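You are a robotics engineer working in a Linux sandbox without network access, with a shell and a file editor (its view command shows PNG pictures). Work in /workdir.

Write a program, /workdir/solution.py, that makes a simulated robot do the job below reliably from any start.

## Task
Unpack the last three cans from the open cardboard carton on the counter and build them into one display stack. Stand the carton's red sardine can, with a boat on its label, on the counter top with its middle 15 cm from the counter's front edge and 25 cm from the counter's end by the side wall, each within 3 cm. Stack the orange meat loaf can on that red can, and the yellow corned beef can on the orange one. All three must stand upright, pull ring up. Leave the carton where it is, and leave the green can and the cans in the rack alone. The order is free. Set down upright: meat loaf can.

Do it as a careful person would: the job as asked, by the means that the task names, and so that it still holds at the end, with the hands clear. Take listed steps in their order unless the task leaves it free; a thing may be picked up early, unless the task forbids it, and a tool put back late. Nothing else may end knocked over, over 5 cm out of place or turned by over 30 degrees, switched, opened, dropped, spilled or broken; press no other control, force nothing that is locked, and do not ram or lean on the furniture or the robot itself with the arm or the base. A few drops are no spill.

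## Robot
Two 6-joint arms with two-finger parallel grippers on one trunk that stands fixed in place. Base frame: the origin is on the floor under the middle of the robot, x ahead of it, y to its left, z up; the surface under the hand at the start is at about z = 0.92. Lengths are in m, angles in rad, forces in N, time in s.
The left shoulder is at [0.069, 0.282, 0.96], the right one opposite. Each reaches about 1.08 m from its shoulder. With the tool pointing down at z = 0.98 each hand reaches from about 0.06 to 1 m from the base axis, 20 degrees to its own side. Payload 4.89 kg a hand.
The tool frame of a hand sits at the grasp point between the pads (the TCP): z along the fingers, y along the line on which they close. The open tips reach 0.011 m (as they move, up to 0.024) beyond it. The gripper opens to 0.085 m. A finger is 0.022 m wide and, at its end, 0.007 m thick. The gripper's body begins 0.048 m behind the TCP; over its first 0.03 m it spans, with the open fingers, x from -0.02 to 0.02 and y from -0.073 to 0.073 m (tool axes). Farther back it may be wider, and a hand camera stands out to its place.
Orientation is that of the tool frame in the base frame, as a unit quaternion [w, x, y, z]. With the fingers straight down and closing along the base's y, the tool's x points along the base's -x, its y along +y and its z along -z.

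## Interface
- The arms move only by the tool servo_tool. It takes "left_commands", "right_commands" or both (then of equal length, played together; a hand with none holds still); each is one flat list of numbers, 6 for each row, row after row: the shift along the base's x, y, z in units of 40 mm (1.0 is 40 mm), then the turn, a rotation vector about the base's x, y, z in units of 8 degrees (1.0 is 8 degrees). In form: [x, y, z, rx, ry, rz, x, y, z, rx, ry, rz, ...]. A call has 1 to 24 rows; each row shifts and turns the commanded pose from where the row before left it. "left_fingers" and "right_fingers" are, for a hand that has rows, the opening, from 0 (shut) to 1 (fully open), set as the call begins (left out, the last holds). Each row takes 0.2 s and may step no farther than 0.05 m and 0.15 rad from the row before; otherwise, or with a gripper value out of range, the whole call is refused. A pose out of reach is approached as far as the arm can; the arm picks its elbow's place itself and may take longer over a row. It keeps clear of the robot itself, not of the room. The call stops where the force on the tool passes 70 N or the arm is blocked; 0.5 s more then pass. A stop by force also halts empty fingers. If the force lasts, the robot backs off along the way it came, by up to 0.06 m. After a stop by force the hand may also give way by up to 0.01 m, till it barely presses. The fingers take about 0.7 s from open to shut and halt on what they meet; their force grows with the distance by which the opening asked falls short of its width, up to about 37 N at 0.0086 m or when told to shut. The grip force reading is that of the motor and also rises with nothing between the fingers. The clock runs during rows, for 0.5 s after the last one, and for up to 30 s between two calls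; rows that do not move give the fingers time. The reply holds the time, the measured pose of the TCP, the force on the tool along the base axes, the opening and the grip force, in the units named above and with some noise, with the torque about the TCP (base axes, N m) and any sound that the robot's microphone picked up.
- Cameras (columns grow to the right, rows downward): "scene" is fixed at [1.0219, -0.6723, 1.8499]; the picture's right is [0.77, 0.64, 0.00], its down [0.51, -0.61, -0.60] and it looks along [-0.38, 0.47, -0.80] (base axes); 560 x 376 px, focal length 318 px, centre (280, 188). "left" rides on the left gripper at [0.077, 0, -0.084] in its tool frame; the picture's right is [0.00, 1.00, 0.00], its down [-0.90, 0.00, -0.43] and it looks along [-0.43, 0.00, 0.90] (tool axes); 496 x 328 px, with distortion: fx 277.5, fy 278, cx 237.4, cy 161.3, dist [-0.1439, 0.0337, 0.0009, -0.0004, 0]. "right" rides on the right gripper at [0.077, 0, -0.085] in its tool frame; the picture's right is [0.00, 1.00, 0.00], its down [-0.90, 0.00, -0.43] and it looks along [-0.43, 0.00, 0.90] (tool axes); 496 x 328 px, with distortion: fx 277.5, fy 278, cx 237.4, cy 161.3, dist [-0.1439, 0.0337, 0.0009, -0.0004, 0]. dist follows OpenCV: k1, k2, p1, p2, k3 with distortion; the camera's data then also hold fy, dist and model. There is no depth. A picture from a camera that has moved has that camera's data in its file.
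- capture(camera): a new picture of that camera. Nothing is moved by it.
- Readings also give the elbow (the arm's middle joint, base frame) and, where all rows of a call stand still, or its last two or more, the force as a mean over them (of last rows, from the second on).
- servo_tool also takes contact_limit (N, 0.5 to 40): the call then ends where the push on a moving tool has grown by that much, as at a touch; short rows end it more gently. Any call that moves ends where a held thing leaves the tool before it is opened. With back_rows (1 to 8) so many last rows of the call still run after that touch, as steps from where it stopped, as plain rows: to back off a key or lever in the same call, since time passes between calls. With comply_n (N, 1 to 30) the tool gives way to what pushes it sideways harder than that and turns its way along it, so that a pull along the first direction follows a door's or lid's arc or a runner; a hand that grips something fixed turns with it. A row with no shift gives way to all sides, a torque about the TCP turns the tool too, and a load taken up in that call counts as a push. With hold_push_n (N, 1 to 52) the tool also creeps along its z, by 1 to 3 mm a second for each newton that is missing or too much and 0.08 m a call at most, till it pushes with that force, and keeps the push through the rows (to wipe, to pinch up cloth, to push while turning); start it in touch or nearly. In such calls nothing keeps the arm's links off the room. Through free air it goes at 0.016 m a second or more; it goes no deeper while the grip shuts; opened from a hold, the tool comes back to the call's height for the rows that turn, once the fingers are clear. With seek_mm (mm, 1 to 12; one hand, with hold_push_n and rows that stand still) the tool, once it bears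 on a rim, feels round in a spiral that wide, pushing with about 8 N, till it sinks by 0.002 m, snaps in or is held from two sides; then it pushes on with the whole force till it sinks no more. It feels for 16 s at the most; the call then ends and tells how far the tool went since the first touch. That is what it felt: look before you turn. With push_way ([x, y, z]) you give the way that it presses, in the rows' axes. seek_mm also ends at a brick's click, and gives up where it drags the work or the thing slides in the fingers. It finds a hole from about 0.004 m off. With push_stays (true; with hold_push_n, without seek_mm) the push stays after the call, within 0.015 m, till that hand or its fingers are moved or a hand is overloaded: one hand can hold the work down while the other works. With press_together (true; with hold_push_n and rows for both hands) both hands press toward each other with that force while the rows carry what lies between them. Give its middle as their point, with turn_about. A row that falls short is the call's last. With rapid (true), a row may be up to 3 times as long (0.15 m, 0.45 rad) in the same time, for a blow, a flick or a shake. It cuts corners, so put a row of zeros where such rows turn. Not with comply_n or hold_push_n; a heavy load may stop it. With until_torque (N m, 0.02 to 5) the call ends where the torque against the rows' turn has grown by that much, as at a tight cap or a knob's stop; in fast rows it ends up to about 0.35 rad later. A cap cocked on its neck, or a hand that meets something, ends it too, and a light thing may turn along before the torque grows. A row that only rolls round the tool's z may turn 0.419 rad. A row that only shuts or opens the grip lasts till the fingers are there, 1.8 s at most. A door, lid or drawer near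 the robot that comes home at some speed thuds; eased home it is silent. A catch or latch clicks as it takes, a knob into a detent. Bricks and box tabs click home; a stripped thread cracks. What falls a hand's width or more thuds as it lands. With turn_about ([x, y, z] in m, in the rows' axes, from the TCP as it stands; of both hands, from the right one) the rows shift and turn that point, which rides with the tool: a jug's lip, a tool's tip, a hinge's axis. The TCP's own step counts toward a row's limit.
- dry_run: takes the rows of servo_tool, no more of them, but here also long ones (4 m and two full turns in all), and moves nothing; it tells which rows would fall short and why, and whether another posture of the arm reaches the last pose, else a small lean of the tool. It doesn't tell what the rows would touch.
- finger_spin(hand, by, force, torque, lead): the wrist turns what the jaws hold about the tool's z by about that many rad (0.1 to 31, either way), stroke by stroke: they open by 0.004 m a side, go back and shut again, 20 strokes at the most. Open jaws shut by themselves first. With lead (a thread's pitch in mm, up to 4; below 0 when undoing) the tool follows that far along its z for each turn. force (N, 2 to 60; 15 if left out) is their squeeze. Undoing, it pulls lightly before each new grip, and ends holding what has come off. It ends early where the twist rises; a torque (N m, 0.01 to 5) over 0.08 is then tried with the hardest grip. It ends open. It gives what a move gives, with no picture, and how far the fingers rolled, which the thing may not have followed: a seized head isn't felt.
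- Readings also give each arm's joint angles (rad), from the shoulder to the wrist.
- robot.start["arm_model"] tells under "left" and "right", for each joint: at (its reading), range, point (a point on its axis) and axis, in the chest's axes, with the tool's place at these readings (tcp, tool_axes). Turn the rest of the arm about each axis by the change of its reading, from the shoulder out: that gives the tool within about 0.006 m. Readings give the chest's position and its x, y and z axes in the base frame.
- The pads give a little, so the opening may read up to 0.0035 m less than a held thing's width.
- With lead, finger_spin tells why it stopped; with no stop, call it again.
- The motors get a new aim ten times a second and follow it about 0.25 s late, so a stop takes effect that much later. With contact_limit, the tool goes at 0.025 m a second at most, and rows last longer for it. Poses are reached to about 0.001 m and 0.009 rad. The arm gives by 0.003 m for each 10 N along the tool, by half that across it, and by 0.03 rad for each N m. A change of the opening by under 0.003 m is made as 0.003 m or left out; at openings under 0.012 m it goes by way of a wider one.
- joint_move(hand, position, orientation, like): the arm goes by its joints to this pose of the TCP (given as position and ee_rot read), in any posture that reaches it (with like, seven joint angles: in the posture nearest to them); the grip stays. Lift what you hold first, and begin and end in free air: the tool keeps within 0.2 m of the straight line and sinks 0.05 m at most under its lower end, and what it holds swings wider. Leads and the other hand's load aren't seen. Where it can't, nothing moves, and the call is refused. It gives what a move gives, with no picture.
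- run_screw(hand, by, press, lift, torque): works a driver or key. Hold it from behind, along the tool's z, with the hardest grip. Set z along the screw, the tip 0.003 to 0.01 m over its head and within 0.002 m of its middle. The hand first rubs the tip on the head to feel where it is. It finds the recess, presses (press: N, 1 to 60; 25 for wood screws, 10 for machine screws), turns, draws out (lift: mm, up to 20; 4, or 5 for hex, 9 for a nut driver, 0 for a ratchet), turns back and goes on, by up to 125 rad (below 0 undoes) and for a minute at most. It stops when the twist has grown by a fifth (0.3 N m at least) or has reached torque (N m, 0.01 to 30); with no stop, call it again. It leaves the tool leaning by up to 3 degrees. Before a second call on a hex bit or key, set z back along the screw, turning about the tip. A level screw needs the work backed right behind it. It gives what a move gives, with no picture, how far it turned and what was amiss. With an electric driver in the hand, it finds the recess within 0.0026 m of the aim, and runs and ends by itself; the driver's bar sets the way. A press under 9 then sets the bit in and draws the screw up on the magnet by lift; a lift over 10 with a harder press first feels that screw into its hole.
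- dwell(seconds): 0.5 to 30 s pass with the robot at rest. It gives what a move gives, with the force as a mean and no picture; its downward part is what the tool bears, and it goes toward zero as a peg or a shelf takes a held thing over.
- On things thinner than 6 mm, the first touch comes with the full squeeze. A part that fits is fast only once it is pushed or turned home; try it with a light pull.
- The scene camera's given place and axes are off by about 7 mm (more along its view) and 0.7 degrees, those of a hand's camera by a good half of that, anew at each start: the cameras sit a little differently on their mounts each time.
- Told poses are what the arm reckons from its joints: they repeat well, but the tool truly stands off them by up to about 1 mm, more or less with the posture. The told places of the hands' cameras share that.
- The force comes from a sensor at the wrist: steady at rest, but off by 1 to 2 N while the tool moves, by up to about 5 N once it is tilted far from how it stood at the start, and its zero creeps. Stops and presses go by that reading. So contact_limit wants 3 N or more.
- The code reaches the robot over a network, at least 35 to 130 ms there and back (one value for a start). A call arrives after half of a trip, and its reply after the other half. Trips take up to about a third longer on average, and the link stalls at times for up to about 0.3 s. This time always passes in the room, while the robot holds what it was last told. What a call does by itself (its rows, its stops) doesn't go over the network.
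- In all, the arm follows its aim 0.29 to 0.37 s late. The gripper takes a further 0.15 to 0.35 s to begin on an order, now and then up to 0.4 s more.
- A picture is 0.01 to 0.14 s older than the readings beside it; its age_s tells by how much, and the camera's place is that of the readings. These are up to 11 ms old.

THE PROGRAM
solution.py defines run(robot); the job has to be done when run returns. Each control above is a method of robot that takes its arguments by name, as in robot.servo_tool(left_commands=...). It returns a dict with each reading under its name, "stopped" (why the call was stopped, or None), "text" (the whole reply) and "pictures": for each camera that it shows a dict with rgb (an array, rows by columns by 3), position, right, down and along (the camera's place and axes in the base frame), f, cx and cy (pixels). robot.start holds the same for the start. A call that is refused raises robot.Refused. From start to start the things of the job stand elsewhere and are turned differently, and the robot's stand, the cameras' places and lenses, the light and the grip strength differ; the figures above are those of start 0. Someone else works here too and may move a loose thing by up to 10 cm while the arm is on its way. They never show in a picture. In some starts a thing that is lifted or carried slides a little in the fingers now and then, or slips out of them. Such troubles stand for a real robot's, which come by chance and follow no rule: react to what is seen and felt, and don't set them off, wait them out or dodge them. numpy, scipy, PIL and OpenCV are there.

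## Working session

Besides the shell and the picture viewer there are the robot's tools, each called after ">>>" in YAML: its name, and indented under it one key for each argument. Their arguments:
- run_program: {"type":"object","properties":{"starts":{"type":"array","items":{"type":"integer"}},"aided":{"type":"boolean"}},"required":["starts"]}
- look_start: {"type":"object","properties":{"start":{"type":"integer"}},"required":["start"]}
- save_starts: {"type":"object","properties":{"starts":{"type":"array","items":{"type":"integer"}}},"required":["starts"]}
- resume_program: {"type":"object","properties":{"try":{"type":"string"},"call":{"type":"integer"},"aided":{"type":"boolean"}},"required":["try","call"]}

Start 0 reads:
t: 0.0
left_position: [0.4654, 0.3118, 1.2579]
left_ee_rot: [0.0, 0.0, 1.0, 0.0]
left_ft_force: [0.0, 0.0, 0.0]
left_torque: [0.0, 0.0, 0.0]
left_width: 0.0852
left_grip_force: 0.0
left_joint angles: [-0.065, -0.178, 0.0, 1.433, 1.255, 1.571, -0.065]
left_elbow: [-0.0151, 0.408, 1.3781]
right_position: [0.4445, -0.1655, 1.2255]
right_ee_rot: [0.001, 0.0, 1.0, 0.0]
right_ft_force: [0.0, 0.0, 0.0]
right_torque: [0.0, 0.0, 0.0]
right_width: 0.0852
right_grip_force: 0.0
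right_joint angles: [0.29, -0.099, 0.0, 1.452, 1.356, 1.571, 0.29]
right_elbow: [0.0178, -0.4249, 1.3831]
chest position: [0.0002, 0.0, 0.9601]
chest axes: [[1.0, 0.0, 0.0], [0.0, 1.0, 0.0], [0.0, 0.0, 1.0]]
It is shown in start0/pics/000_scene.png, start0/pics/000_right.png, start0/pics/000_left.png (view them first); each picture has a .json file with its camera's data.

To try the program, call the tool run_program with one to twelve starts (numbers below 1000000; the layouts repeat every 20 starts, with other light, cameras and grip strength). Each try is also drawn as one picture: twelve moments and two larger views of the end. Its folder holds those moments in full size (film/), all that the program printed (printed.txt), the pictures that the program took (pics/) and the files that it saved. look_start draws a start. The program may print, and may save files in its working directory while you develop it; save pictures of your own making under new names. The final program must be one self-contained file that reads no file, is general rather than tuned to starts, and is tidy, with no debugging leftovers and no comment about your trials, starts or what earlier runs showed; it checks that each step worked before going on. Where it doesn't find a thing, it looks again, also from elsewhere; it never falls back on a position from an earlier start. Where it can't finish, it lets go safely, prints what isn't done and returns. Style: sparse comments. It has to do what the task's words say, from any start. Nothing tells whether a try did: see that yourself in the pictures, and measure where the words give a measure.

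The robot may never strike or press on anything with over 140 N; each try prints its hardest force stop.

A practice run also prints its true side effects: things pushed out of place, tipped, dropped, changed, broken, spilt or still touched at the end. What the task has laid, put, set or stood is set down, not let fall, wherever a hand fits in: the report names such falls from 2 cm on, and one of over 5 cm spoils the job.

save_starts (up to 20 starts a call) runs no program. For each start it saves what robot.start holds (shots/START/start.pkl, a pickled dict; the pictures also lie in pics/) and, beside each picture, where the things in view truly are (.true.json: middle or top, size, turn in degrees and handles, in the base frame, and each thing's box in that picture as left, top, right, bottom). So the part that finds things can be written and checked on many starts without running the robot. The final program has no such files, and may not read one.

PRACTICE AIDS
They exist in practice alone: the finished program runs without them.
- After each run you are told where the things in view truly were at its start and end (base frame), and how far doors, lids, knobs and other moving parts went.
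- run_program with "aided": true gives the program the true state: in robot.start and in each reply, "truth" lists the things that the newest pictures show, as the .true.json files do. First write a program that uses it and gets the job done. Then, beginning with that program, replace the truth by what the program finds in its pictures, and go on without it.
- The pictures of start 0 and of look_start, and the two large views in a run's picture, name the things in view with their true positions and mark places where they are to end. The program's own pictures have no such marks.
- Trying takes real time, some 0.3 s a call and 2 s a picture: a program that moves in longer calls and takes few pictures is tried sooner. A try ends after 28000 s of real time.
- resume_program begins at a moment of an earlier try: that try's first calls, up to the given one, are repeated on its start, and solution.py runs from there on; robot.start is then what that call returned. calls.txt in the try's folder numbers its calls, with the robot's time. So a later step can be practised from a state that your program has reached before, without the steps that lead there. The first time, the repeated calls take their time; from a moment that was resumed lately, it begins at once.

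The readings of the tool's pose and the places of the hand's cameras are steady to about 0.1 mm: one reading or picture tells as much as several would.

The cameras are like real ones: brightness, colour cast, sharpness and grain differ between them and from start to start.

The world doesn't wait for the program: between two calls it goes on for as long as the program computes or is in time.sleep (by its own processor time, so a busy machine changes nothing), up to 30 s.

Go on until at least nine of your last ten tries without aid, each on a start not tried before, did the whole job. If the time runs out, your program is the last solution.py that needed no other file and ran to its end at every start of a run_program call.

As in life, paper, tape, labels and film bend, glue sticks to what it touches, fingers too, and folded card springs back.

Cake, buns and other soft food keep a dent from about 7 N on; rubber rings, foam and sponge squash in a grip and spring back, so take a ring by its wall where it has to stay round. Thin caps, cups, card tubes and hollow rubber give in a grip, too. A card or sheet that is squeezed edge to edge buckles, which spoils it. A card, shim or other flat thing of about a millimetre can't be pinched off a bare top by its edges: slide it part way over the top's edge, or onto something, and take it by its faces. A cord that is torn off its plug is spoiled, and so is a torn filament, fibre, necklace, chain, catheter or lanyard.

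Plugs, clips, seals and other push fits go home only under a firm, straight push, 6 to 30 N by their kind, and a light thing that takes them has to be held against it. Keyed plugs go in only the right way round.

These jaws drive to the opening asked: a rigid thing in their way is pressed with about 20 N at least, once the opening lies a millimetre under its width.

```bash
cd /workdir; ls -laR . | head -50; for f in start0/pics/*.json; do echo $f; cat $f; echo; done; nproc; python3 -V; python3 -c "import cv2, scipy, numpy; print(cv2.__version__, scipy.__version__, numpy.__version__)"
```

```text
.:
total 16
drwxr-xr-x  4 agent agent 4096 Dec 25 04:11 .
drwxr-xr-x 22 root  root  4096 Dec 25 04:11 ..
drwxr-xr-x  2 agent agent 4096 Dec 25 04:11 pics
drwxr-xr-x  3 agent agent 4096 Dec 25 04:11 start0

./pics:
total 8
drwxr-xr-x 2 agent agent 4096 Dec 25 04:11 .
drwxr-xr-x 4 agent agent 4096 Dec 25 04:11 ..

./start0:
total 12
drwxr-xr-x 3 agent agent 4096 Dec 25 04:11 .
drwxr-xr-x 4 agent agent 4096 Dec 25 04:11 ..
drwxr-xr-x 2 agent agent 4096 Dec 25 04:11 pics

./start0/pics:
total 792
drwxr-xr-x 2 agent agent   4096 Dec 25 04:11 .
drwxr-xr-x 3 agent agent   4096 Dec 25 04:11 ..
-rw-r--r-- 1 agent agent    275 Jan  1  1970 000_left.json
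-rw-r--r-- 1 agent agent 236153 Jan  1  1970 000_left.png
-rw-r--r-- 1 agent agent    275 Jan  1  1970 000_right.json
-rw-r--r-- 1 agent agent 227939 Jan  1  1970 000_right.png
-rw-r--r-- 1 agent agent    198 Jan  1  1970 000_scene.json
-rw-r--r-- 1 agent agent 321854 Jan  1  1970 000_scene.png
start0/pics/000_left.json
{"position": [0.3883, 0.3123, 1.3432], "right": [-0.0003, 1.0, 0.0017], "down": [0.9024, -0.0004, 0.4308], "along": [0.4308, 0.0017, -0.9024], "f": 277.5, "cx": 237.4, "cy": 161.3, "fy": 278.0, "dist": [-0.1439, 0.0337, 0.0009, -0.0004, 0], "model": "radial", "age_s": 0.035}
start0/pics/000_right.json
{"position": [0.3669, -0.1647, 1.3101], "right": [-0.0012, 1.0, 0.0022], "down": [0.9017, 0.0001, 0.4323], "along": [0.4323, 0.0025, -0.9017], "f": 277.5, "cx": 237.4, "cy": 161.3, "fy": 278.0, "dist": [-0.1439, 0.0337, 0.0009, -0.0004, 0], "model": "radial", "age_s": 0.034}
start0/pics/000_scene.json
{"position": [1.0219, -0.6723, 1.8499], "right": [0.7715, 0.6362, 0.0], "down": [0.5067, -0.6145, -0.6047], "along": [-0.3847, 0.4665, -0.7964], "f": 317.6, "cx": 280.0, "cy": 188.0, "age_s": 0.031}
2
Python 3.13.15
4.12.0 1.16.1 2.3.5
```

View /workdir/start0/pics/000_scene.png

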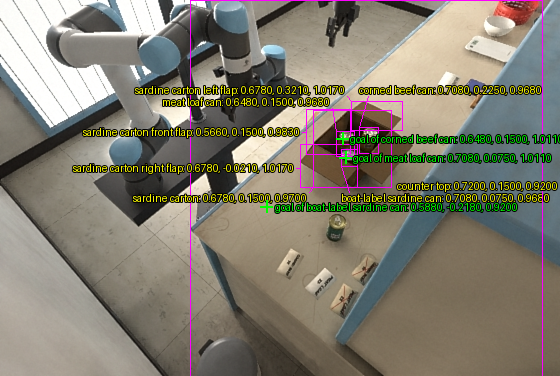

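View /workdir/start0/pics/000_right.png

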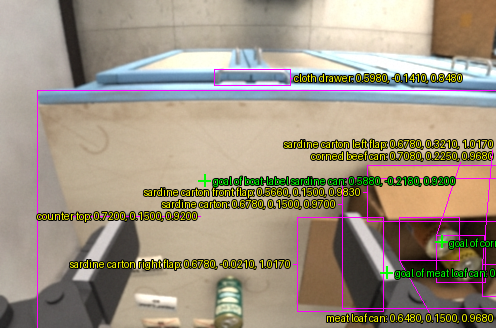

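View /workdir/start0/pics/000_left.png

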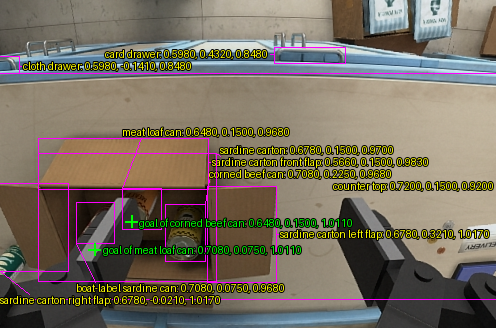

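>>> save_starts:
  starts: [0,1,2,3,4,5,6,7,8,9,10,11,12,13,14,15,16,17,18,19]

```text
shots/0: start.pkl, pics/000_scene.true.json, pics/000_right.true.json, pics/000_left.true.json
shots/1: start.pkl, pics/000_scene.true.json, pics/000_right.true.json, pics/000_left.true.json
shots/2: start.pkl, pics/000_scene.true.json, pics/000_right.true.json, pics/000_left.true.json
shots/3: start.pkl, pics/000_scene.true.json, pics/000_right.true.json, pics/000_left.true.json
shots/4: start.pkl, pics/000_scene.true.json, pics/000_right.true.json, pics/000_left.true.json
shots/5: start.pkl, pics/000_scene.true.json, pics/000_right.true.json, pics/000_left.true.json
shots/6: start.pkl, pics/000_scene.true.json, pics/000_right.true.json, pics/000_left.true.json
shots/7: start.pkl, pics/000_scene.true.json, pics/000_right.true.json, pics/000_left.true.json
shots/8: start.pkl, pics/000_scene.true.json, pics/000_right.true.json, pics/000_left.true.json
shots/9: start.pkl, pics/000_scene.true.json, pics/000_right.true.json, pics/000_left.true.json
shots/10: start.pkl, pics/000_scene.true.json, pics/000_right.true.json, pics/000_left.true.json
shots/11: start.pkl, pics/000_scene.true.json, pics/000_right.true.json, pics/000_left.true.json
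shots/12: start.pkl, pics/000_scene.true.json, pics/000_right.true.json, pics/000_left.true.json
shots/13: start.pkl, pics/000_scene.true.json, pics/000_right.true.json, pics/000_left.true.json
shots/14: start.pkl, pics/000_scene.true.json, pics/000_right.true.json, pics/000_left.true.json
shots/15: start.pkl, pics/000_scene.true.json, pics/000_right.true.json, pics/000_left.true.json
shots/16: start.pkl, pics/000_scene.true.json, pics/000_right.true.json, pics/000_left.true.json
shots/17: start.pkl, pics/000_scene.true.json, pics/000_right.true.json, pics/000_left.true.json
shots/18: start.pkl, pics/000_scene.true.json, pics/000_right.true.json, pics/000_left.true.json
shots/19: start.pkl, pics/000_scene.true.json, pics/000_right.true.json, pics/000_left.true.json
```

```bash
cd /workdir; ls -R shots/0; for f in shots/0/pics/*.true.json; do echo $f; cat $f; echo; done; python3 -c "
import pickle
d=pickle.load(open('shots/0/start.pkl','rb'))
for k,v in d.items():
    if k=='pictures':
        for c,p in v.items(): print(c,{a:(b if a!='rgb' else b.shape) for a,b in p.items()})
    else: print(k,':',v)
"
```

```text
shots/0:
pics
start.pkl

shots/0/pics:
000_left.json
000_left.png
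000_left.true.json
000_right.json
000_right.png
000_right.true.json
000_scene.json
000_scene.png
000_scene.true.json
shots/0/pics/000_left.true.json
{"time_s": 0.0, "things": [{"name": "boat-label sardine can", "centre": [0.708, 0.075, 0.968], "size": [0.054, 0.054, 0.088], "yaw": -90.0, "tilt": 0, "foot_top_z": [0.924, 1.011], "box": [76, 202, 114, 243]}, {"name": "counter top", "top": [0.72, 0.15, 0.92], "size": [1.2, 0.54], "yaw": -90.0, "box": [-28, 73, 502, 299]}, {"name": "meat loaf can", "centre": [0.648, 0.15, 0.968], "size": [0.054, 0.054, 0.088], "yaw": -90.0, "tilt": 0, "foot_top_z": [0.924, 1.011], "box": [122, 188, 161, 229]}, {"name": "corned beef can", "centre": [0.708, 0.225, 0.968], "size": [0.054, 0.054, 0.088], "yaw": -90.0, "tilt": 0, "foot_top_z": [0.924, 1.011], "box": [165, 204, 205, 261]}, {"name": "sardine carton left flap", "centre": [0.678, 0.321, 1.017], "handles": [[0.678, 0.359, 1.013]], "moves": "turns", "axis": [-1.0, 0.0, 0.0], "pivot": [0.678, 0.274, 1.022], "now": 186.0, "shut_open": [0.0, 194.0], "box": [207, 186, 276, 282]}, {"name": "sardine carton front flap", "centre": [0.566, 0.15, 0.983], "handles": [[0.552, 0.15, 0.947]], "moves": "turns", "axis": [0.0, -1.0, 0.0], "pivot": [0.584, 0.15, 1.026], "now": 248.0, "shut_open": [0.0, 252.0], "box": [38, 138, 208, 189]}, {"name": "sardine carton right flap", "centre": [0.678, -0.021, 1.017], "handles": [[0.678, -0.059, 1.013]], "moves": "turns", "axis": [1.0, 0.0, 0.0], "pivot": [0.678, 0.026, 1.022], "now": 186.0, "shut_open": [0.0, 194.0], "box": [-9, 183, 68, 271]}, {"name": "sardine carton", "centre": [0.678, 0.15, 0.97], "size": [0.25, 0.19, 0.1], "yaw": -90.0, "tilt": 0, "foot_top_z": [0.92, 1.02], "box": [38, 153, 216, 281]}, {"name": "cloth drawer", "centre": [0.598, -0.141, 0.848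], "handles": [[0.423, -0.14, 0.866]], "moves": "slides", "axis": [-1.0, 0.0, 0.0], "now": 0.0, "shut_open": [0.0, 0.28], "box": [-28, 56, 19, 73]}, {"name": "card drawer", "centre": [0.598, 0.432, 0.848], "handles": [[0.423, 0.433, 0.866]], "moves": "slides", "axis": [-1.0, 0.0, 0.0], "now": 0.0, "shut_open": [0.0, 0.28], "box": [274, 47, 345, 63]}]}
shots/0/pics/000_right.true.json
{"time_s": 0.0, "things": [{"name": "boat-label sardine can", "centre": [0.708, 0.075, 0.968], "size": [0.054, 0.054, 0.088], "yaw": -90.0, "tilt": 0, "foot_top_z": [0.924, 1.011]}, {"name": "counter top", "top": [0.72, 0.15, 0.92], "size": [1.2, 0.54], "yaw": -90.0, "box": [37, 90, 503, 338]}, {"name": "meat loaf can", "centre": [0.648, 0.15, 0.968], "size": [0.054, 0.054, 0.088], "yaw": -90.0, "tilt": 0, "foot_top_z": [0.924, 1.011], "box": [399, 217, 459, 260]}, {"name": "corned beef can", "centre": [0.708, 0.225, 0.968], "size": [0.054, 0.054, 0.088], "yaw": -90.0, "tilt": 0, "foot_top_z": [0.924, 1.011], "box": [436, 235, 485, 282]}, {"name": "sardine carton left flap", "centre": [0.678, 0.321, 1.017], "handles": [[0.678, 0.359, 1.013]], "moves": "turns", "axis": [-1.0, 0.0, 0.0], "pivot": [0.678, 0.274, 1.022], "now": 186.0, "shut_open": [0.0, 194.0], "box": [482, 264, 502, 296]}, {"name": "sardine carton front flap", "centre": [0.566, 0.15, 0.983], "handles": [[0.552, 0.15, 0.947]], "moves": "turns", "axis": [0.0, -1.0, 0.0], "pivot": [0.584, 0.15, 1.026], "now": 248.0, "shut_open": [0.0, 252.0], "box": [367, 165, 505, 221]}, {"name": "sardine carton right flap", "centre": [0.678, -0.021, 1.017], "handles": [[0.678, -0.059, 1.013]], "moves": "turns", "axis": [1.0, 0.0, 0.0], "pivot": [0.678, 0.026, 1.022], "now": 186.0, "shut_open": [0.0, 194.0], "box": [297, 217, 383, 311]}, {"name":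 "sardine carton", "centre": [0.678, 0.15, 0.97], "size": [0.25, 0.19, 0.1], "yaw": -90.0, "tilt": 0, "foot_top_z": [0.92, 1.02], "box": [342, 178, 505, 308]}, {"name": "cloth drawer", "centre": [0.598, -0.141, 0.848], "handles": [[0.423, -0.14, 0.866]], "moves": "slides", "axis": [-1.0, 0.0, 0.0], "now": 0.0, "shut_open": [0.0, 0.28], "box": [214, 69, 290, 85]}, {"name": "card drawer", "centre": [0.598, 0.432, 0.848], "handles": [[0.423, 0.433, 0.866]], "moves": "slides", "axis": [-1.0, 0.0, 0.0], "now": 0.0, "shut_open": [0.0, 0.28]}]}
shots/0/pics/000_scene.true.json
{"time_s": 0.0, "things": [{"name": "boat-label sardine can", "centre": [0.708, 0.075, 0.968], "size": [0.054, 0.054, 0.088], "yaw": -90.0, "tilt": 0, "foot_top_z": [0.924, 1.011], "box": [341, 149, 357, 166]}, {"name": "counter top", "top": [0.72, 0.15, 0.92], "size": [1.2, 0.54], "yaw": -90.0, "box": [190, 0, 542, 376]}, {"name": "meat loaf can", "centre": [0.648, 0.15, 0.968], "size": [0.054, 0.054, 0.088], "yaw": -90.0, "tilt": 0, "foot_top_z": [0.924, 1.011], "box": [336, 131, 354, 156]}, {"name": "corned beef can", "centre": [0.708, 0.225, 0.968], "size": [0.054, 0.054, 0.088], "yaw": -90.0, "tilt": 0, "foot_top_z": [0.924, 1.011], "box": [359, 127, 378, 153]}, {"name": "sardine carton left flap", "centre": [0.678, 0.321, 1.017], "handles": [[0.678, 0.359, 1.013]], "moves": "turns", "axis": [-1.0, 0.0, 0.0], "pivot": [0.678, 0.274, 1.022], "now": 186.0, "shut_open": [0.0, 194.0], "box": [351, 101, 402, 130]}, {"name": "sardine carton front flap", "centre": [0.566, 0.15, 0.983], "handles": [[0.552, 0.15, 0.947]], "moves": "turns", "axis": [0.0, -1.0, 0.0], "pivot": [0.584, 0.15, 1.026], "now": 248.0, "shut_open": [0.0, 252.0], "box": [306, 109, 350, 154]}, {"name": "sardine carton right flap", "centre":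 [0.678, -0.021, 1.017], "handles": [[0.678, -0.059, 1.013]], "moves": "turns", "axis": [1.0, 0.0, 0.0], "pivot": [0.678, 0.026, 1.022], "now": 186.0, "shut_open": [0.0, 194.0], "box": [300, 144, 357, 187]}, {"name": "sardine carton", "centre": [0.678, 0.15, 0.97], "size": [0.25, 0.19, 0.1], "yaw": -90.0, "tilt": 0, "foot_top_z": [0.92, 1.02], "box": [313, 110, 391, 187]}, {"name": "cloth drawer", "centre": [0.598, -0.141, 0.848], "handles": [[0.423, -0.14, 0.866]], "moves": "slides", "axis": [-1.0, 0.0, 0.0], "now": 0.0, "shut_open": [0.0, 0.28]}, {"name": "card drawer", "centre": [0.598, 0.432, 0.848], "handles": [[0.423, 0.433, 0.866]], "moves": "slides", "axis": [-1.0, 0.0, 0.0], "now": 0.0, "shut_open": [0.0, 0.28]}]}
stopped : None
text : t: 0.0
left_position: [0.4654, 0.3118, 1.2579]
left_ee_rot: [0.0, 0.0, 1.0, 0.0]
left_ft_force: [0.0, 0.0, 0.0]
left_torque: [0.0, 0.0, 0.0]
left_width: 0.0852
left_grip_force: 0.0
left_joint angles: [-0.065, -0.178, 0.0, 1.433, 1.255, 1.571, -0.065]
left_elbow: [-0.0151, 0.408, 1.3781]
right_position: [0.4445, -0.1655, 1.2255]
right_ee_rot: [0.001, 0.0, 1.0, 0.0]
right_ft_force: [0.0, 0.0, 0.0]
right_torque: [0.0, 0.0, 0.0]
right_width: 0.0852
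right_grip_force: 0.0
right_joint angles: [0.29, -0.099, 0.0, 1.452, 1.356, 1.571, 0.29]
right_elbow: [0.0178, -0.4249, 1.3831]
chest position: [0.0002, 0.0, 0.9601]
chest axes: [[1.0, 0.0, 0.0], [0.0, 1.0, 0.0], [0.0, 0.0, 1.0]]
t : 0.0
left_position : [0.4654, 0.3118, 1.2579]
left_ee_rot : [0.0, 0.0, 1.0, 0.0]
left_ft_force : [0.0, 0.0, 0.0]
left_torque : [0.0, 0.0, 0.0]
left_width : 0.0852
left_grip_force : 0.0
left_joint angles : [-0.065, -0.178, 0.0, 1.433, 1.255, 1.571, -0.065]
left_elbow : [-0.0151, 0.408, 1.3781]
right_position : [0.4445, -0.1655, 1.2255]
right_ee_rot : [0.001, 0.0, 1.0, 0.0]
right_ft_force : [0.0, 0.0, 0.0]
right_torque : [0.0, 0.0, 0.0]
right_width : 0.0852
right_grip_force : 0.0
right_joint angles : [0.29, -0.099, 0.0, 1.452, 1.356, 1.571, 0.29]
right_elbow : [0.0178, -0.4249, 1.3831]
chest position : [0.0002, 0.0, 0.9601]
chest axes : [[1.0, 0.0, 0.0], [0.0, 1.0, 0.0], [0.0, 0.0, 1.0]]
scene {'position': array([ 1.0219, -0.6723,  1.8499]), 'right': array([0.7715, 0.6362, 0.    ]), 'down': array([ 0.5067, -0.6145, -0.6047]), 'along': array([-0.3847,  0.4665, -0.7964]), 'f': 317.6, 'cx': 280.0, 'cy': 188.0, 'age_s': 0.031, 'rgb': (376, 560, 3)}
right {'position': array([ 0.3669, -0.1647,  1.3101]), 'right': array([-0.0012,  1.    ,  0.0022]), 'down': array([9.017e-01, 1.000e-04, 4.323e-01]), 'along': array([ 0.4323,  0.0025, -0.9017]), 'f': 277.5, 'cx': 237.4, 'cy': 161.3, 'fy': 278.0, 'dist': array([-0.1439,  0.0337,  0.0009, -0.0004,  0.    ]), 'model': 'radial', 'age_s': 0.034, 'rgb': (328, 496, 3)}
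left {'position': array([0.3883, 0.3123, 1.3432]), 'right': array([-3.0e-04,  1.0e+00,  1.7e-03]), 'down': array([ 9.024e-01, -4.000e-04,  4.308e-01]), 'along': array([ 0.4308,  0.0017, -0.9024]), 'f': 277.5, 'cx': 237.4, 'cy': 161.3, 'fy': 278.0, 'dist': array([-0.1439,  0.0337,  0.0009, -0.0004,  0.    ]), 'model': 'radial', 'age_s': 0.035, 'rgb': (328, 496, 3)}
arm_model : {'left': {'at': [-0.0644, -0.17767, 0.0, 1.43309, 1.25559, 1.5708, -0.06493], 'range': [[-2.96706, 2.96706], [-1.65806, 1.95477], [0.0, 0.0], [0.03491, 2.86234], [-1.15192, 4.76475], [-2.96706, 2.96706], [-3.05433, 3.05433]], 'point': [[0.06, 0.42, 0.0], [0.0689, 0.2823, 0.0], [0.0689, 0.2823, 0.0], [-0.0145, 0.4082, 0.4183], [0.3574, 0.4322, 0.5399], [0.3656, 0.3054, 0.5399], [0.4654, 0.3119, 0.4399]], 'axis': [[0.0, 0.0, -1.0], [-0.0644, 0.9979, 0.0], [0.0, 0.0, 0.0], [-0.0644, 0.9979, 0.0], [0.0644, -0.9979, 0.0], [0.9979, 0.0644, 0.0002], [-0.0002, 0.0, 1.0]], 'slides': [False, False, False, False, False, False, False], 'tcp': [0.4654, 0.3119, 0.2979], 'tool_axes': [[-1.0, 0.0004, -0.0002], [0.0004, 1.0, 0.0], [0.0002, 0.0, -1.0]]}, 'right': {'at': [0.29007, -0.09861, 0.0, 1.45264, 1.35577, 1.5708, 0.2899], 'range': [[-2.96706, 2.96706], [-1.65806, 1.95477], [0.0, 0.0], [0.03491, 2.86234], [-1.15192, 4.76475], [-2.96706, 2.96706], [-3.05433, 3.05433]], 'point': [[0.06, -0.42, 0.0], [0.0205, -0.2878, 0.0], [0.0205, -0.2878, 0.0], [0.0179, -0.4253, 0.4229], [0.3847, -0.3158, 0.5073], [0.3484, -0.1941, 0.5073], [0.4444, -0.1655, 0.4074]], 'axis': [[0.0, 0.0, 1.0], [-0.286, 0.9582, 0.0], [0.0, 0.0, 0.0], [-0.286, 0.9582, 0.0], [0.286, -0.9582, 0.0], [-0.9582, -0.286, -0.0018], [0.0017, 0.0005, -1.0]], 'slides': [False, False, False, False, False, False, False], 'tcp': [0.4446, -0.1654, 0.2654], 'tool_axes':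 [[-1.0, -0.0001, -0.0017], [-0.0001, 1.0, 0.0005], [0.0017, 0.0005, -1.0]]}}
```

```bash
cd /workdir; cat > summ.py <<'E'
import json,pickle,sys
import numpy as np
for s in range(20):
    th={}
    for c in ['scene','left','right']:
        for t in json.load(open(f'shots/{s}/pics/000_{c}.true.json'))['things']:
            th[t['name']]=t
    d=pickle.load(open(f'shots/{s}/start.pkl','rb'))
    print('==',s,d['left_position'],d['right_position'],d['chest position'],d['pictures']['scene']['position'],d['pictures']['scene']['f'],d['pictures']['left']['f'],d['pictures']['left']['rgb'].shape)
    for n,t in th.items():
        if 'drawer' in n: continue
        print('   ',n,t.get('centre',t.get('top')),t.get('size'),t.get('yaw'),t.get('tilt'),t.get('foot_top_z'),t.get('now'))
E
python3 summ.py
```

```text
== 0 [0.4654, 0.3118, 1.2579] [0.4445, -0.1655, 1.2255] [0.0002, 0.0, 0.9601] [ 1.0219 -0.6723  1.8499] 317.6 277.5 (328, 496, 3)
    boat-label sardine can [0.708, 0.075, 0.968] [0.054, 0.054, 0.088] -90.0 0 [0.924, 1.011] None
    counter top [0.72, 0.15, 0.92] [1.2, 0.54] -90.0 None None None
    meat loaf can [0.648, 0.15, 0.968] [0.054, 0.054, 0.088] -90.0 0 [0.924, 1.011] None
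    corned beef can [0.708, 0.225, 0.968] [0.054, 0.054, 0.088] -90.0 0 [0.924, 1.011] None
    sardine carton left flap [0.678, 0.321, 1.017] None None None None 186.0
    sardine carton front flap [0.566, 0.15, 0.983] None None None None 248.0
    sardine carton right flap [0.678, -0.021, 1.017] None None None None 186.0
    sardine carton [0.678, 0.15, 0.97] [0.25, 0.19, 0.1] -90.0 0 [0.92, 1.02] None
== 1 [0.4115, 0.2358, 1.2777] [0.4681, -0.0744, 1.1859] [0.0, 0.0003, 0.96] [ 1.011  -0.4792  2.0057] 336.2 277.5 (328, 496, 3)
    boat-label sardine can [0.65, 0.093, 0.968] [0.054, 0.054, 0.088] -90.0 0 [0.924, 1.011] None
    counter top [0.67, 0.15, 0.92] [1.2, 0.54] -90.0 None None None
    meat loaf can [0.59, 0.168, 0.968] [0.054, 0.054, 0.088] -90.0 0 [0.924, 1.011] None
    corned beef can [0.65, 0.243, 0.968] [0.054, 0.054, 0.088] -90.0 0 [0.924, 1.011] None
    sardine carton right flap [0.62, -0.003, 1.017] None None None None 186.0
    sardine carton front flap [0.508, 0.168, 0.983] None None None None 248.0
    sardine carton left flap [0.62, 0.338, 1.017] None None None None 186.0
    sardine carton [0.62, 0.168, 0.97] [0.25, 0.19, 0.1] -90.0 0 [0.92, 1.02] None
    fish-label sardine can [0.77, -0.162, 0.964] [0.054, 0.054, 0.088] -90.0 0 [0.92, 1.007] None
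    sardine carton back flap [0.76, 0.168, 1.016] None None None None 192.1
== 2 [0.4299, 0.2002, 1.2375] [0.4499, -0.1495, 1.2188] [-0.0001, -0.0, 0.9601] [0.8634 0.9395 1.9404] 380.8 277.5 (328, 496, 3)
    boat-label sardine can [0.7, 0.084, 0.968] [0.054, 0.054, 0.088] -90.0 0 [0.924, 1.011] None
    counter top [0.72, 0.15, 0.92] [1.2, 0.54] -90.0 None None None
    meat loaf can [0.64, 0.159, 0.968] [0.054, 0.054, 0.088] -90.0 0 [0.924, 1.011] None
    corned beef can [0.7, 0.234, 0.968] [0.054, 0.054, 0.088] -90.0 0 [0.924, 1.011] None
    sardine carton front flap [0.558, 0.159, 0.983] None None None None 248.0
    sardine carton right flap [0.67, -0.012, 1.017] None None None None 186.0
    sardine carton left flap [0.67, 0.33, 1.017] None None None None 186.0
    sardine carton [0.67, 0.159, 0.97] [0.25, 0.19, 0.1] -90.0 0 [0.92, 1.02] None
    sardine carton back flap [0.81, 0.159, 1.016] None None None None 192.1
    fish-label sardine can [0.82, -0.171, 0.964] [0.054, 0.054, 0.088] -90.0 0 [0.92, 1.007] None
== 3 [0.431, 0.3583, 1.268] [0.38, -0.0805, 1.2248] [-0.0002, -0.0002, 0.9599] [0.8071 0.9199 2.018 ] 369.9 277.5 (328, 496, 3)
    boat-label sardine can [0.7, 0.143, 0.968] [0.054, 0.054, 0.088] -90.0 0 [0.924, 1.011] None
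    counter top [0.72, 0.2, 0.92] [1.2, 0.54] -90.0 None None None
    meat loaf can [0.64, 0.218, 0.968] [0.054, 0.054, 0.088] -90.0 0 [0.924, 1.011] None
    corned beef can [0.7, 0.293, 0.968] [0.054, 0.054, 0.088] -90.0 0 [0.924, 1.011] None
    sardine carton front flap [0.558, 0.218, 0.983] None None None None 248.0
    sardine carton left flap [0.67, 0.389, 1.017] None None None None 186.0
    sardine carton right flap [0.67, 0.047, 1.017] None None None None 186.0
    sardine carton [0.67, 0.218, 0.97] [0.25, 0.19, 0.1] -90.0 0 [0.92, 1.02] None
== 4 [0.4323, 0.3569, 1.2548] [0.3798, -0.08, 1.2777] [0.0, -0.0, 0.9601] [ 0.8394 -0.6894  1.8294] 323.4 277.5 (328, 496, 3)
    boat-label sardine can [0.65, 0.137, 0.968] [0.054, 0.054, 0.088] -90.0 0 [0.924, 1.011] None
    counter top [0.67, 0.2, 0.92] [1.2, 0.54] -90.0 None None None
    meat loaf can [0.59, 0.212, 0.968] [0.054, 0.054, 0.088] -90.0 0 [0.924, 1.011] None
    corned beef can [0.65, 0.287, 0.968] [0.054, 0.054, 0.088] -90.0 0 [0.924, 1.011] None
    sardine carton left flap [0.62, 0.382, 1.017] None None None None 186.0
    sardine carton front flap [0.508, 0.212, 0.983] None None None None 248.0
    sardine carton right flap [0.62, 0.041, 1.017] None None None None 186.0
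    sardine carton [0.62, 0.212, 0.97] [0.25, 0.19, 0.1] -90.0 0 [0.92, 1.02] None
    sardine carton back flap [0.76, 0.212, 1.016] None None None None 192.1
== 5 [0.4464, 0.1581, 1.2055] [0.3696, -0.1178, 1.2632] [-0.0002, 0.0001, 0.96] [ 0.8071 -0.5683  2.0534] 318.3 277.5 (328, 496, 3)
    boat-label sardine can [0.71, 0.025, 0.968] [0.054, 0.054, 0.088] -90.0 0 [0.924, 1.011] None
    counter top [0.72, 0.1, 0.92] [1.2, 0.54] -90.0 None None None
    meat loaf can [0.65, 0.1, 0.968] [0.054, 0.054, 0.088] -90.0 0 [0.924, 1.011] None
    corned beef can [0.71, 0.175, 0.968] [0.054, 0.054, 0.088] -90.0 0 [0.924, 1.011] None
    sardine carton front flap [0.568, 0.1, 0.983] None None None None 248.0
    sardine carton left flap [0.68, 0.27, 1.017] None None None None 186.0
    sardine carton [0.68, 0.1, 0.97] [0.25, 0.19, 0.1] -90.0 0 [0.92, 1.02] None
    sardine carton right flap [0.68, -0.071, 1.017] None None None None 186.0
    sardine carton back flap [0.82, 0.1, 1.016] None None None None 192.1
== 6 [0.4127, 0.2339, 1.2573] [0.3784, -0.0851, 1.2454] [-0.0001, -0.0, 0.9599] [0.7969 0.9449 1.9482] 366.3 277.5 (328, 496, 3)
    boat-label sardine can [0.7, 0.094, 0.968] [0.054, 0.054, 0.088] -90.0 0 [0.924, 1.011] None
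    counter top [0.72, 0.15, 0.92] [1.2, 0.54] -90.0 None None None
    meat loaf can [0.64, 0.169, 0.968] [0.054, 0.054, 0.088] -90.0 0 [0.924, 1.011] None
    corned beef can [0.7, 0.244, 0.968] [0.054, 0.054, 0.088] -90.0 0 [0.924, 1.011] None
    sardine carton front flap [0.558, 0.169, 0.983] None None None None 248.0
    sardine carton left flap [0.67, 0.339, 1.017] None None None None 186.0
    sardine carton right flap [0.67, -0.002, 1.017] None None None None 186.0
    sardine carton [0.67, 0.169, 0.97] [0.25, 0.19, 0.1] -90.0 0 [0.92, 1.02] None
== 7 [0.4652, 0.3129, 1.2653] [0.3653, -0.1317, 1.2638] [-0.0001, -0.0, 0.96] [1.049  1.1354 2.2128] 506.7 277.5 (328, 496, 3)
    boat-label sardine can [0.75, 0.097, 0.968] [0.054, 0.054, 0.088] -90.0 0 [0.924, 1.011] None
    counter top [0.77, 0.15, 0.92] [1.2, 0.54] -90.0 None None None
    meat loaf can [0.69, 0.172, 0.968] [0.054, 0.054, 0.088] -90.0 0 [0.924, 1.011] None
    corned beef can [0.75, 0.247, 0.968] [0.054, 0.054, 0.088] -90.0 0 [0.924, 1.011] None
    sardine carton front flap [0.608, 0.172, 0.983] None None None None 248.0
    sardine carton left flap [0.72, 0.343, 1.017] None None None None 186.0
    sardine carton [0.72, 0.172, 0.97] [0.25, 0.19, 0.1] -90.0 0 [0.92, 1.02] None
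== 8 [0.4544, 0.3284, 1.2673] [0.3781, -0.088, 1.2577] [0.0001, 0.0, 0.96] [0.7538 1.0207 1.8743] 367.2 277.5 (328, 496, 3)
    boat-label sardine can [0.7, 0.09, 0.968] [0.054, 0.054, 0.088] -90.0 0 [0.924, 1.011] None
    counter top [0.72, 0.15, 0.92] [1.2, 0.54] -90.0 None None None
    meat loaf can [0.64, 0.165, 0.968] [0.054, 0.054, 0.088] -90.0 0 [0.924, 1.011] None
    corned beef can [0.7, 0.24, 0.968] [0.054, 0.054, 0.088] -90.0 0 [0.924, 1.011] None
    sardine carton left flap [0.67, 0.335, 1.017] None None None None 186.0
    sardine carton front flap [0.558, 0.165, 0.983] None None None None 248.0
    sardine carton right flap [0.67, -0.006, 1.017] None None None None 186.0
    sardine carton [0.67, 0.165, 0.97] [0.25, 0.19, 0.1] -90.0 0 [0.92, 1.02] None
== 9 [0.4191, 0.2218, 1.2712] [0.3851, -0.0495, 1.2567] [0.0, 0.0002, 0.96] [ 1.0827 -0.3886  2.0241] 516.5 277.5 (328, 496, 3)
    boat-label sardine can [0.71, 0.125, 0.968] [0.054, 0.054, 0.088] -90.0 0 [0.924, 1.011] None
    counter top [0.72, 0.2, 0.92] [1.2, 0.54] -90.0 None None None
    meat loaf can [0.65, 0.2, 0.968] [0.054, 0.054, 0.088] -90.0 0 [0.924, 1.011] None
    corned beef can [0.71, 0.275, 0.968] [0.054, 0.054, 0.088] -90.0 0 [0.924, 1.011] None
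    sardine carton front flap [0.568, 0.2, 0.983] None None None None 248.0
    sardine carton right flap [0.68, 0.029, 1.017] None None None None 186.0
    sardine carton left flap [0.68, 0.37, 1.017] None None None None 186.0
    sardine carton [0.68, 0.2, 0.97] [0.25, 0.19, 0.1] -90.0 0 [0.92, 1.02] None
== 10 [0.4852, 0.2801, 1.2328] [0.3541, -0.1588, 1.3059] [-0.0003, 0.0002, 0.9601] [ 0.9841 -0.479   2.0503] 516.5 277.5 (328, 496, 3)
    boat-label sardine can [0.65, 0.043, 0.968] [0.054, 0.054, 0.088] -90.0 0 [0.924, 1.011] None
    counter top [0.67, 0.1, 0.92] [1.2, 0.54] -90.0 None None None
    meat loaf can [0.59, 0.118, 0.968] [0.054, 0.054, 0.088] -90.0 0 [0.924, 1.011] None
    corned beef can [0.65, 0.193, 0.968] [0.054, 0.054, 0.088] -90.0 0 [0.924, 1.011] None
    sardine carton left flap [0.62, 0.289, 1.017] None None None None 186.0
    sardine carton front flap [0.508, 0.118, 0.983] None None None None 248.0
    sardine carton [0.62, 0.118, 0.97] [0.25, 0.19, 0.1] -90.0 0 [0.92, 1.02] None
    sardine carton back flap [0.76, 0.118, 1.016] None None None None 192.1
    sardine carton right flap [0.62, -0.053, 1.017] None None None None 186.0
== 11 [0.5273, 0.3889, 1.223] [0.4465, -0.1608, 1.2231] [0.0001, 0.0, 0.96] [ 1.0122 -0.4442  2.029 ] 350.2 277.5 (328, 496, 3)
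    boat-label sardine can [0.65, 0.096, 0.968] [0.054, 0.054, 0.088] -90.0 0 [0.924, 1.011] None
    counter top [0.67, 0.15, 0.92] [1.2, 0.54] -90.0 None None None
    meat loaf can [0.59, 0.171, 0.968] [0.054, 0.054, 0.088] -90.0 0 [0.924, 1.011] None
    corned beef can [0.65, 0.246, 0.968] [0.054, 0.054, 0.088] -90.0 0 [0.924, 1.011] None
    sardine carton left flap [0.62, 0.342, 1.017] None None None None 186.0
    sardine carton right flap [0.62, 0.0, 1.017] None None None None 186.0
    sardine carton front flap [0.508, 0.171, 0.983] None None None None 248.0
    sardine carton [0.62, 0.171, 0.97] [0.25, 0.19, 0.1] -90.0 0 [0.92, 1.02] None
    sardine carton back flap [0.76, 0.171, 1.016] None None None None 192.1
    fish-label sardine can [0.77, -0.159, 0.964] [0.054, 0.054, 0.088] -90.0 0 [0.92, 1.007] None
== 12 [0.4542, 0.3287, 1.2765] [0.3801, -0.0768, 1.2816] [-0.0001, -0.0001, 0.96] [0.8634 1.1017 1.744 ] 401.3 277.5 (328, 496, 3)
    boat-label sardine can [0.7, 0.098, 0.968] [0.054, 0.054, 0.088] -90.0 0 [0.924, 1.011] None
    counter top [0.72, 0.15, 0.92] [1.2, 0.54] -90.0 None None None
    meat loaf can [0.64, 0.173, 0.968] [0.054, 0.054, 0.088] -90.0 0 [0.924, 1.011] None
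    corned beef can [0.7, 0.248, 0.968] [0.054, 0.054, 0.088] -90.0 0 [0.924, 1.011] None
    sardine carton left flap [0.67, 0.344, 1.017] None None None None 186.0
    sardine carton front flap [0.558, 0.173, 0.983] None None None None 248.0
    sardine carton right flap [0.67, 0.002, 1.017] None None None None 186.0
    sardine carton [0.67, 0.173, 0.97] [0.25, 0.19, 0.1] -90.0 0 [0.92, 1.02] None
== 13 [0.431, 0.1982, 1.232] [0.3521, -0.163, 1.2967] [-0.0, 0.0001, 0.9599] [ 1.0049 -0.8217  1.729 ] 334.4 277.5 (328, 496, 3)
    boat-label sardine can [0.7, 0.037, 0.968] [0.054, 0.054, 0.088] -90.0 0 [0.924, 1.011] None
    meat loaf can [0.64, 0.112, 0.968] [0.054, 0.054, 0.088] -90.0 0 [0.924, 1.011] None
    corned beef can [0.7, 0.187, 0.968] [0.054, 0.054, 0.088] -90.0 0 [0.924, 1.011] None
    sardine carton front flap [0.558, 0.112, 0.983] None None None None 248.0
    sardine carton left flap [0.67, 0.283, 1.017] None None None None 186.0
    sardine carton [0.67, 0.112, 0.97] [0.25, 0.19, 0.1] -90.0 0 [0.92, 1.02] None
    sardine carton right flap [0.67, -0.059, 1.017] None None None None 186.0
    sardine carton back flap [0.81, 0.112, 1.016] None None None None 192.1
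== 14 [0.4514, 0.3855, 1.2597] [0.3843, -0.0529, 1.2816] [-0.0001, 0.0, 0.9598] [0.9529 1.147  1.72  ] 422.8 277.5 (328, 496, 3)
    boat-label sardine can [0.7, 0.142, 0.968] [0.054, 0.054, 0.088] -90.0 0 [0.924, 1.011] None
    counter top [0.72, 0.2, 0.92] [1.2, 0.54] -90.0 None None None
    meat loaf can [0.64, 0.217, 0.968] [0.054, 0.054, 0.088] -90.0 0 [0.924, 1.011] None
    corned beef can [0.7, 0.292, 0.968] [0.054, 0.054, 0.088] -90.0 0 [0.924, 1.011] None
    sardine carton left flap [0.67, 0.387, 1.017] None None None None 186.0
    sardine carton front flap [0.558, 0.217, 0.983] None None None None 248.0
    sardine carton right flap [0.67, 0.046, 1.017] None None None None 186.0
    sardine carton [0.67, 0.217, 0.97] [0.25, 0.19, 0.1] -90.0 0 [0.92, 1.02] None
== 15 [0.4218, 0.2172, 1.2765] [0.452, -0.1427, 1.2204] [-0.0001, -0.0001, 0.9603] [ 0.9948 -0.5661  1.9657] 318.9 277.5 (328, 496, 3)
    boat-label sardine can [0.7, 0.096, 0.968] [0.054, 0.054, 0.088] -90.0 0 [0.924, 1.011] None
    counter top [0.72, 0.15, 0.92] [1.2, 0.54] -90.0 None None None
    meat loaf can [0.64, 0.171, 0.968] [0.054, 0.054, 0.088] -90.0 0 [0.924, 1.011] None
    corned beef can [0.7, 0.246, 0.968] [0.054, 0.054, 0.088] -90.0 0 [0.924, 1.011] None
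    sardine carton front flap [0.558, 0.171, 0.983] None None None None 248.0
    sardine carton right flap [0.67, 0.0, 1.017] None None None None 186.0
    sardine carton left flap [0.67, 0.341, 1.017] None None None None 186.0
    sardine carton [0.67, 0.171, 0.97] [0.25, 0.19, 0.1] -90.0 0 [0.92, 1.02] None
    fish-label sardine can [0.82, -0.159, 0.964] [0.054, 0.054, 0.088] -90.0 0 [0.92, 1.007] None
== 16 [0.408, 0.2423, 1.2944] [0.3766, -0.0954, 1.241] [-0.0001, -0.0, 0.96] [0.9091 0.9897 1.8752] 399.0 277.5 (328, 496, 3)
    boat-label sardine can [0.7, 0.098, 0.968] [0.054, 0.054, 0.088] -90.0 0 [0.924, 1.011] None
    counter top [0.72, 0.15, 0.92] [1.2, 0.54] -90.0 None None None
    meat loaf can [0.64, 0.173, 0.968] [0.054, 0.054, 0.088] -90.0 0 [0.924, 1.011] None
    corned beef can [0.7, 0.248, 0.968] [0.054, 0.054, 0.088] -90.0 0 [0.924, 1.011] None
    sardine carton front flap [0.558, 0.173, 0.983] None None None None 248.0
    sardine carton right flap [0.67, 0.002, 1.017] None None None None 186.0
    sardine carton left flap [0.67, 0.343, 1.017] None None None None 186.0
    sardine carton [0.67, 0.173, 0.97] [0.25, 0.19, 0.1] -90.0 0 [0.92, 1.02] None
== 17 [0.4336, 0.1915, 1.241] [0.3634, -0.136, 1.2747] [0.0, -0.0, 0.96] [ 0.86   -0.6578  1.9716] 329.9 277.5 (328, 496, 3)
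    boat-label sardine can [0.7, 0.037, 0.968] [0.054, 0.054, 0.088] -90.0 0 [0.924, 1.011] None
    counter top [0.72, 0.1, 0.92] [1.2, 0.54] -90.0 None None None
    meat loaf can [0.64, 0.112, 0.968] [0.054, 0.054, 0.088] -90.0 0 [0.924, 1.011] None
    corned beef can [0.7, 0.187, 0.968] [0.054, 0.054, 0.088] -90.0 0 [0.924, 1.011] None
    sardine carton front flap [0.558, 0.112, 0.983] None None None None 248.0
    sardine carton left flap [0.67, 0.282, 1.017] None None None None 186.0
    sardine carton [0.67, 0.112, 0.97] [0.25, 0.19, 0.1] -90.0 0 [0.92, 1.02] None
    sardine carton right flap [0.67, -0.059, 1.017] None None None None 186.0
    sardine carton back flap [0.81, 0.112, 1.016] None None None None 192.1
== 18 [0.4686, 0.3072, 1.2396] [0.4596, -0.1172, 1.2211] [-0.0001, 0.0, 0.96] [ 0.9281 -0.6854  1.8193] 332.8 277.5 (328, 496, 3)
    boat-label sardine can [0.7, 0.142, 0.968] [0.054, 0.054, 0.088] -90.0 0 [0.924, 1.011] None
    counter top [0.72, 0.2, 0.92] [1.2, 0.54] -90.0 None None None
    meat loaf can [0.64, 0.217, 0.968] [0.054, 0.054, 0.088] -90.0 0 [0.924, 1.011] None
    corned beef can [0.7, 0.292, 0.968] [0.054, 0.054, 0.088] -90.0 0 [0.924, 1.011] None
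    sardine carton front flap [0.558, 0.217, 0.983] None None None None 248.0
    sardine carton left flap [0.67, 0.387, 1.017] None None None None 186.0
    sardine carton right flap [0.67, 0.046, 1.017] None None None None 186.0
    sardine carton [0.67, 0.217, 0.97] [0.25, 0.19, 0.1] -90.0 0 [0.92, 1.02] None
    sardine carton back flap [0.81, 0.217, 1.016] None None None None 192.1
    fish-label sardine can [0.82, -0.113, 0.964] [0.054, 0.054, 0.088] -90.0 0 [0.92, 1.007] None
== 19 [0.3466, 0.1752, 1.2953] [0.3771, -0.0899, 1.2257] [-0.0, 0.0001, 0.96] [ 0.8559 -0.6649  1.9173] 317.3 277.5 (328, 496, 3)
    boat-label sardine can [0.7, 0.096, 0.968] [0.054, 0.054, 0.088] -90.0 0 [0.924, 1.011] None
    counter top [0.72, 0.15, 0.92] [1.2, 0.54] -90.0 None None None
    meat loaf can [0.64, 0.171, 0.968] [0.054, 0.054, 0.088] -90.0 0 [0.924, 1.011] None
    corned beef can [0.7, 0.246, 0.968] [0.054, 0.054, 0.088] -90.0 0 [0.924, 1.011] None
    sardine carton right flap [0.67, 0.0, 1.017] None None None None 186.0
    sardine carton front flap [0.558, 0.171, 0.983] None None None None 248.0
```

```bash
cd /workdir; cat > mont.py <<'E'
import pickle,sys,cv2,numpy as np
def mont(ims,cols,out,sc=1):
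    h=max(i.shape[0] for i in ims);w=max(i.shape[1] for i in ims)
    rows=(len(ims)+cols-1)//cols
    M=np.zeros((rows*h,cols*w,3),np.uint8)
    for k,i in enumerate(ims):
        M[k//cols*h:k//cols*h+i.shape[0],k%cols*w:k%cols*w+i.shape[1]]=i
    if sc!=1: M=cv2.resize(M,None,fx=sc,fy=sc,interpolation=cv2.INTER_CUBIC if sc>1 else cv2.INTER_AREA)
    cv2.imwrite(out,M[:,:,::-1])
if __name__=='__main__':
  for g in range(2):
    ims=[]
    for s in range(g*10,g*10+10):
        d=pickle.load(open(f'shots/{s}/start.pkl','rb'))
        im=d['pictures']['scene']['rgb'].copy()
        cv2.putText(im,str(s),(5,20),0,0.7,(255,0,0),2)
        ims.append(im)
    mont(ims,3,f'/tmp/m{g}.png')
E
python3 mont.py
```

```text
(no output)
```

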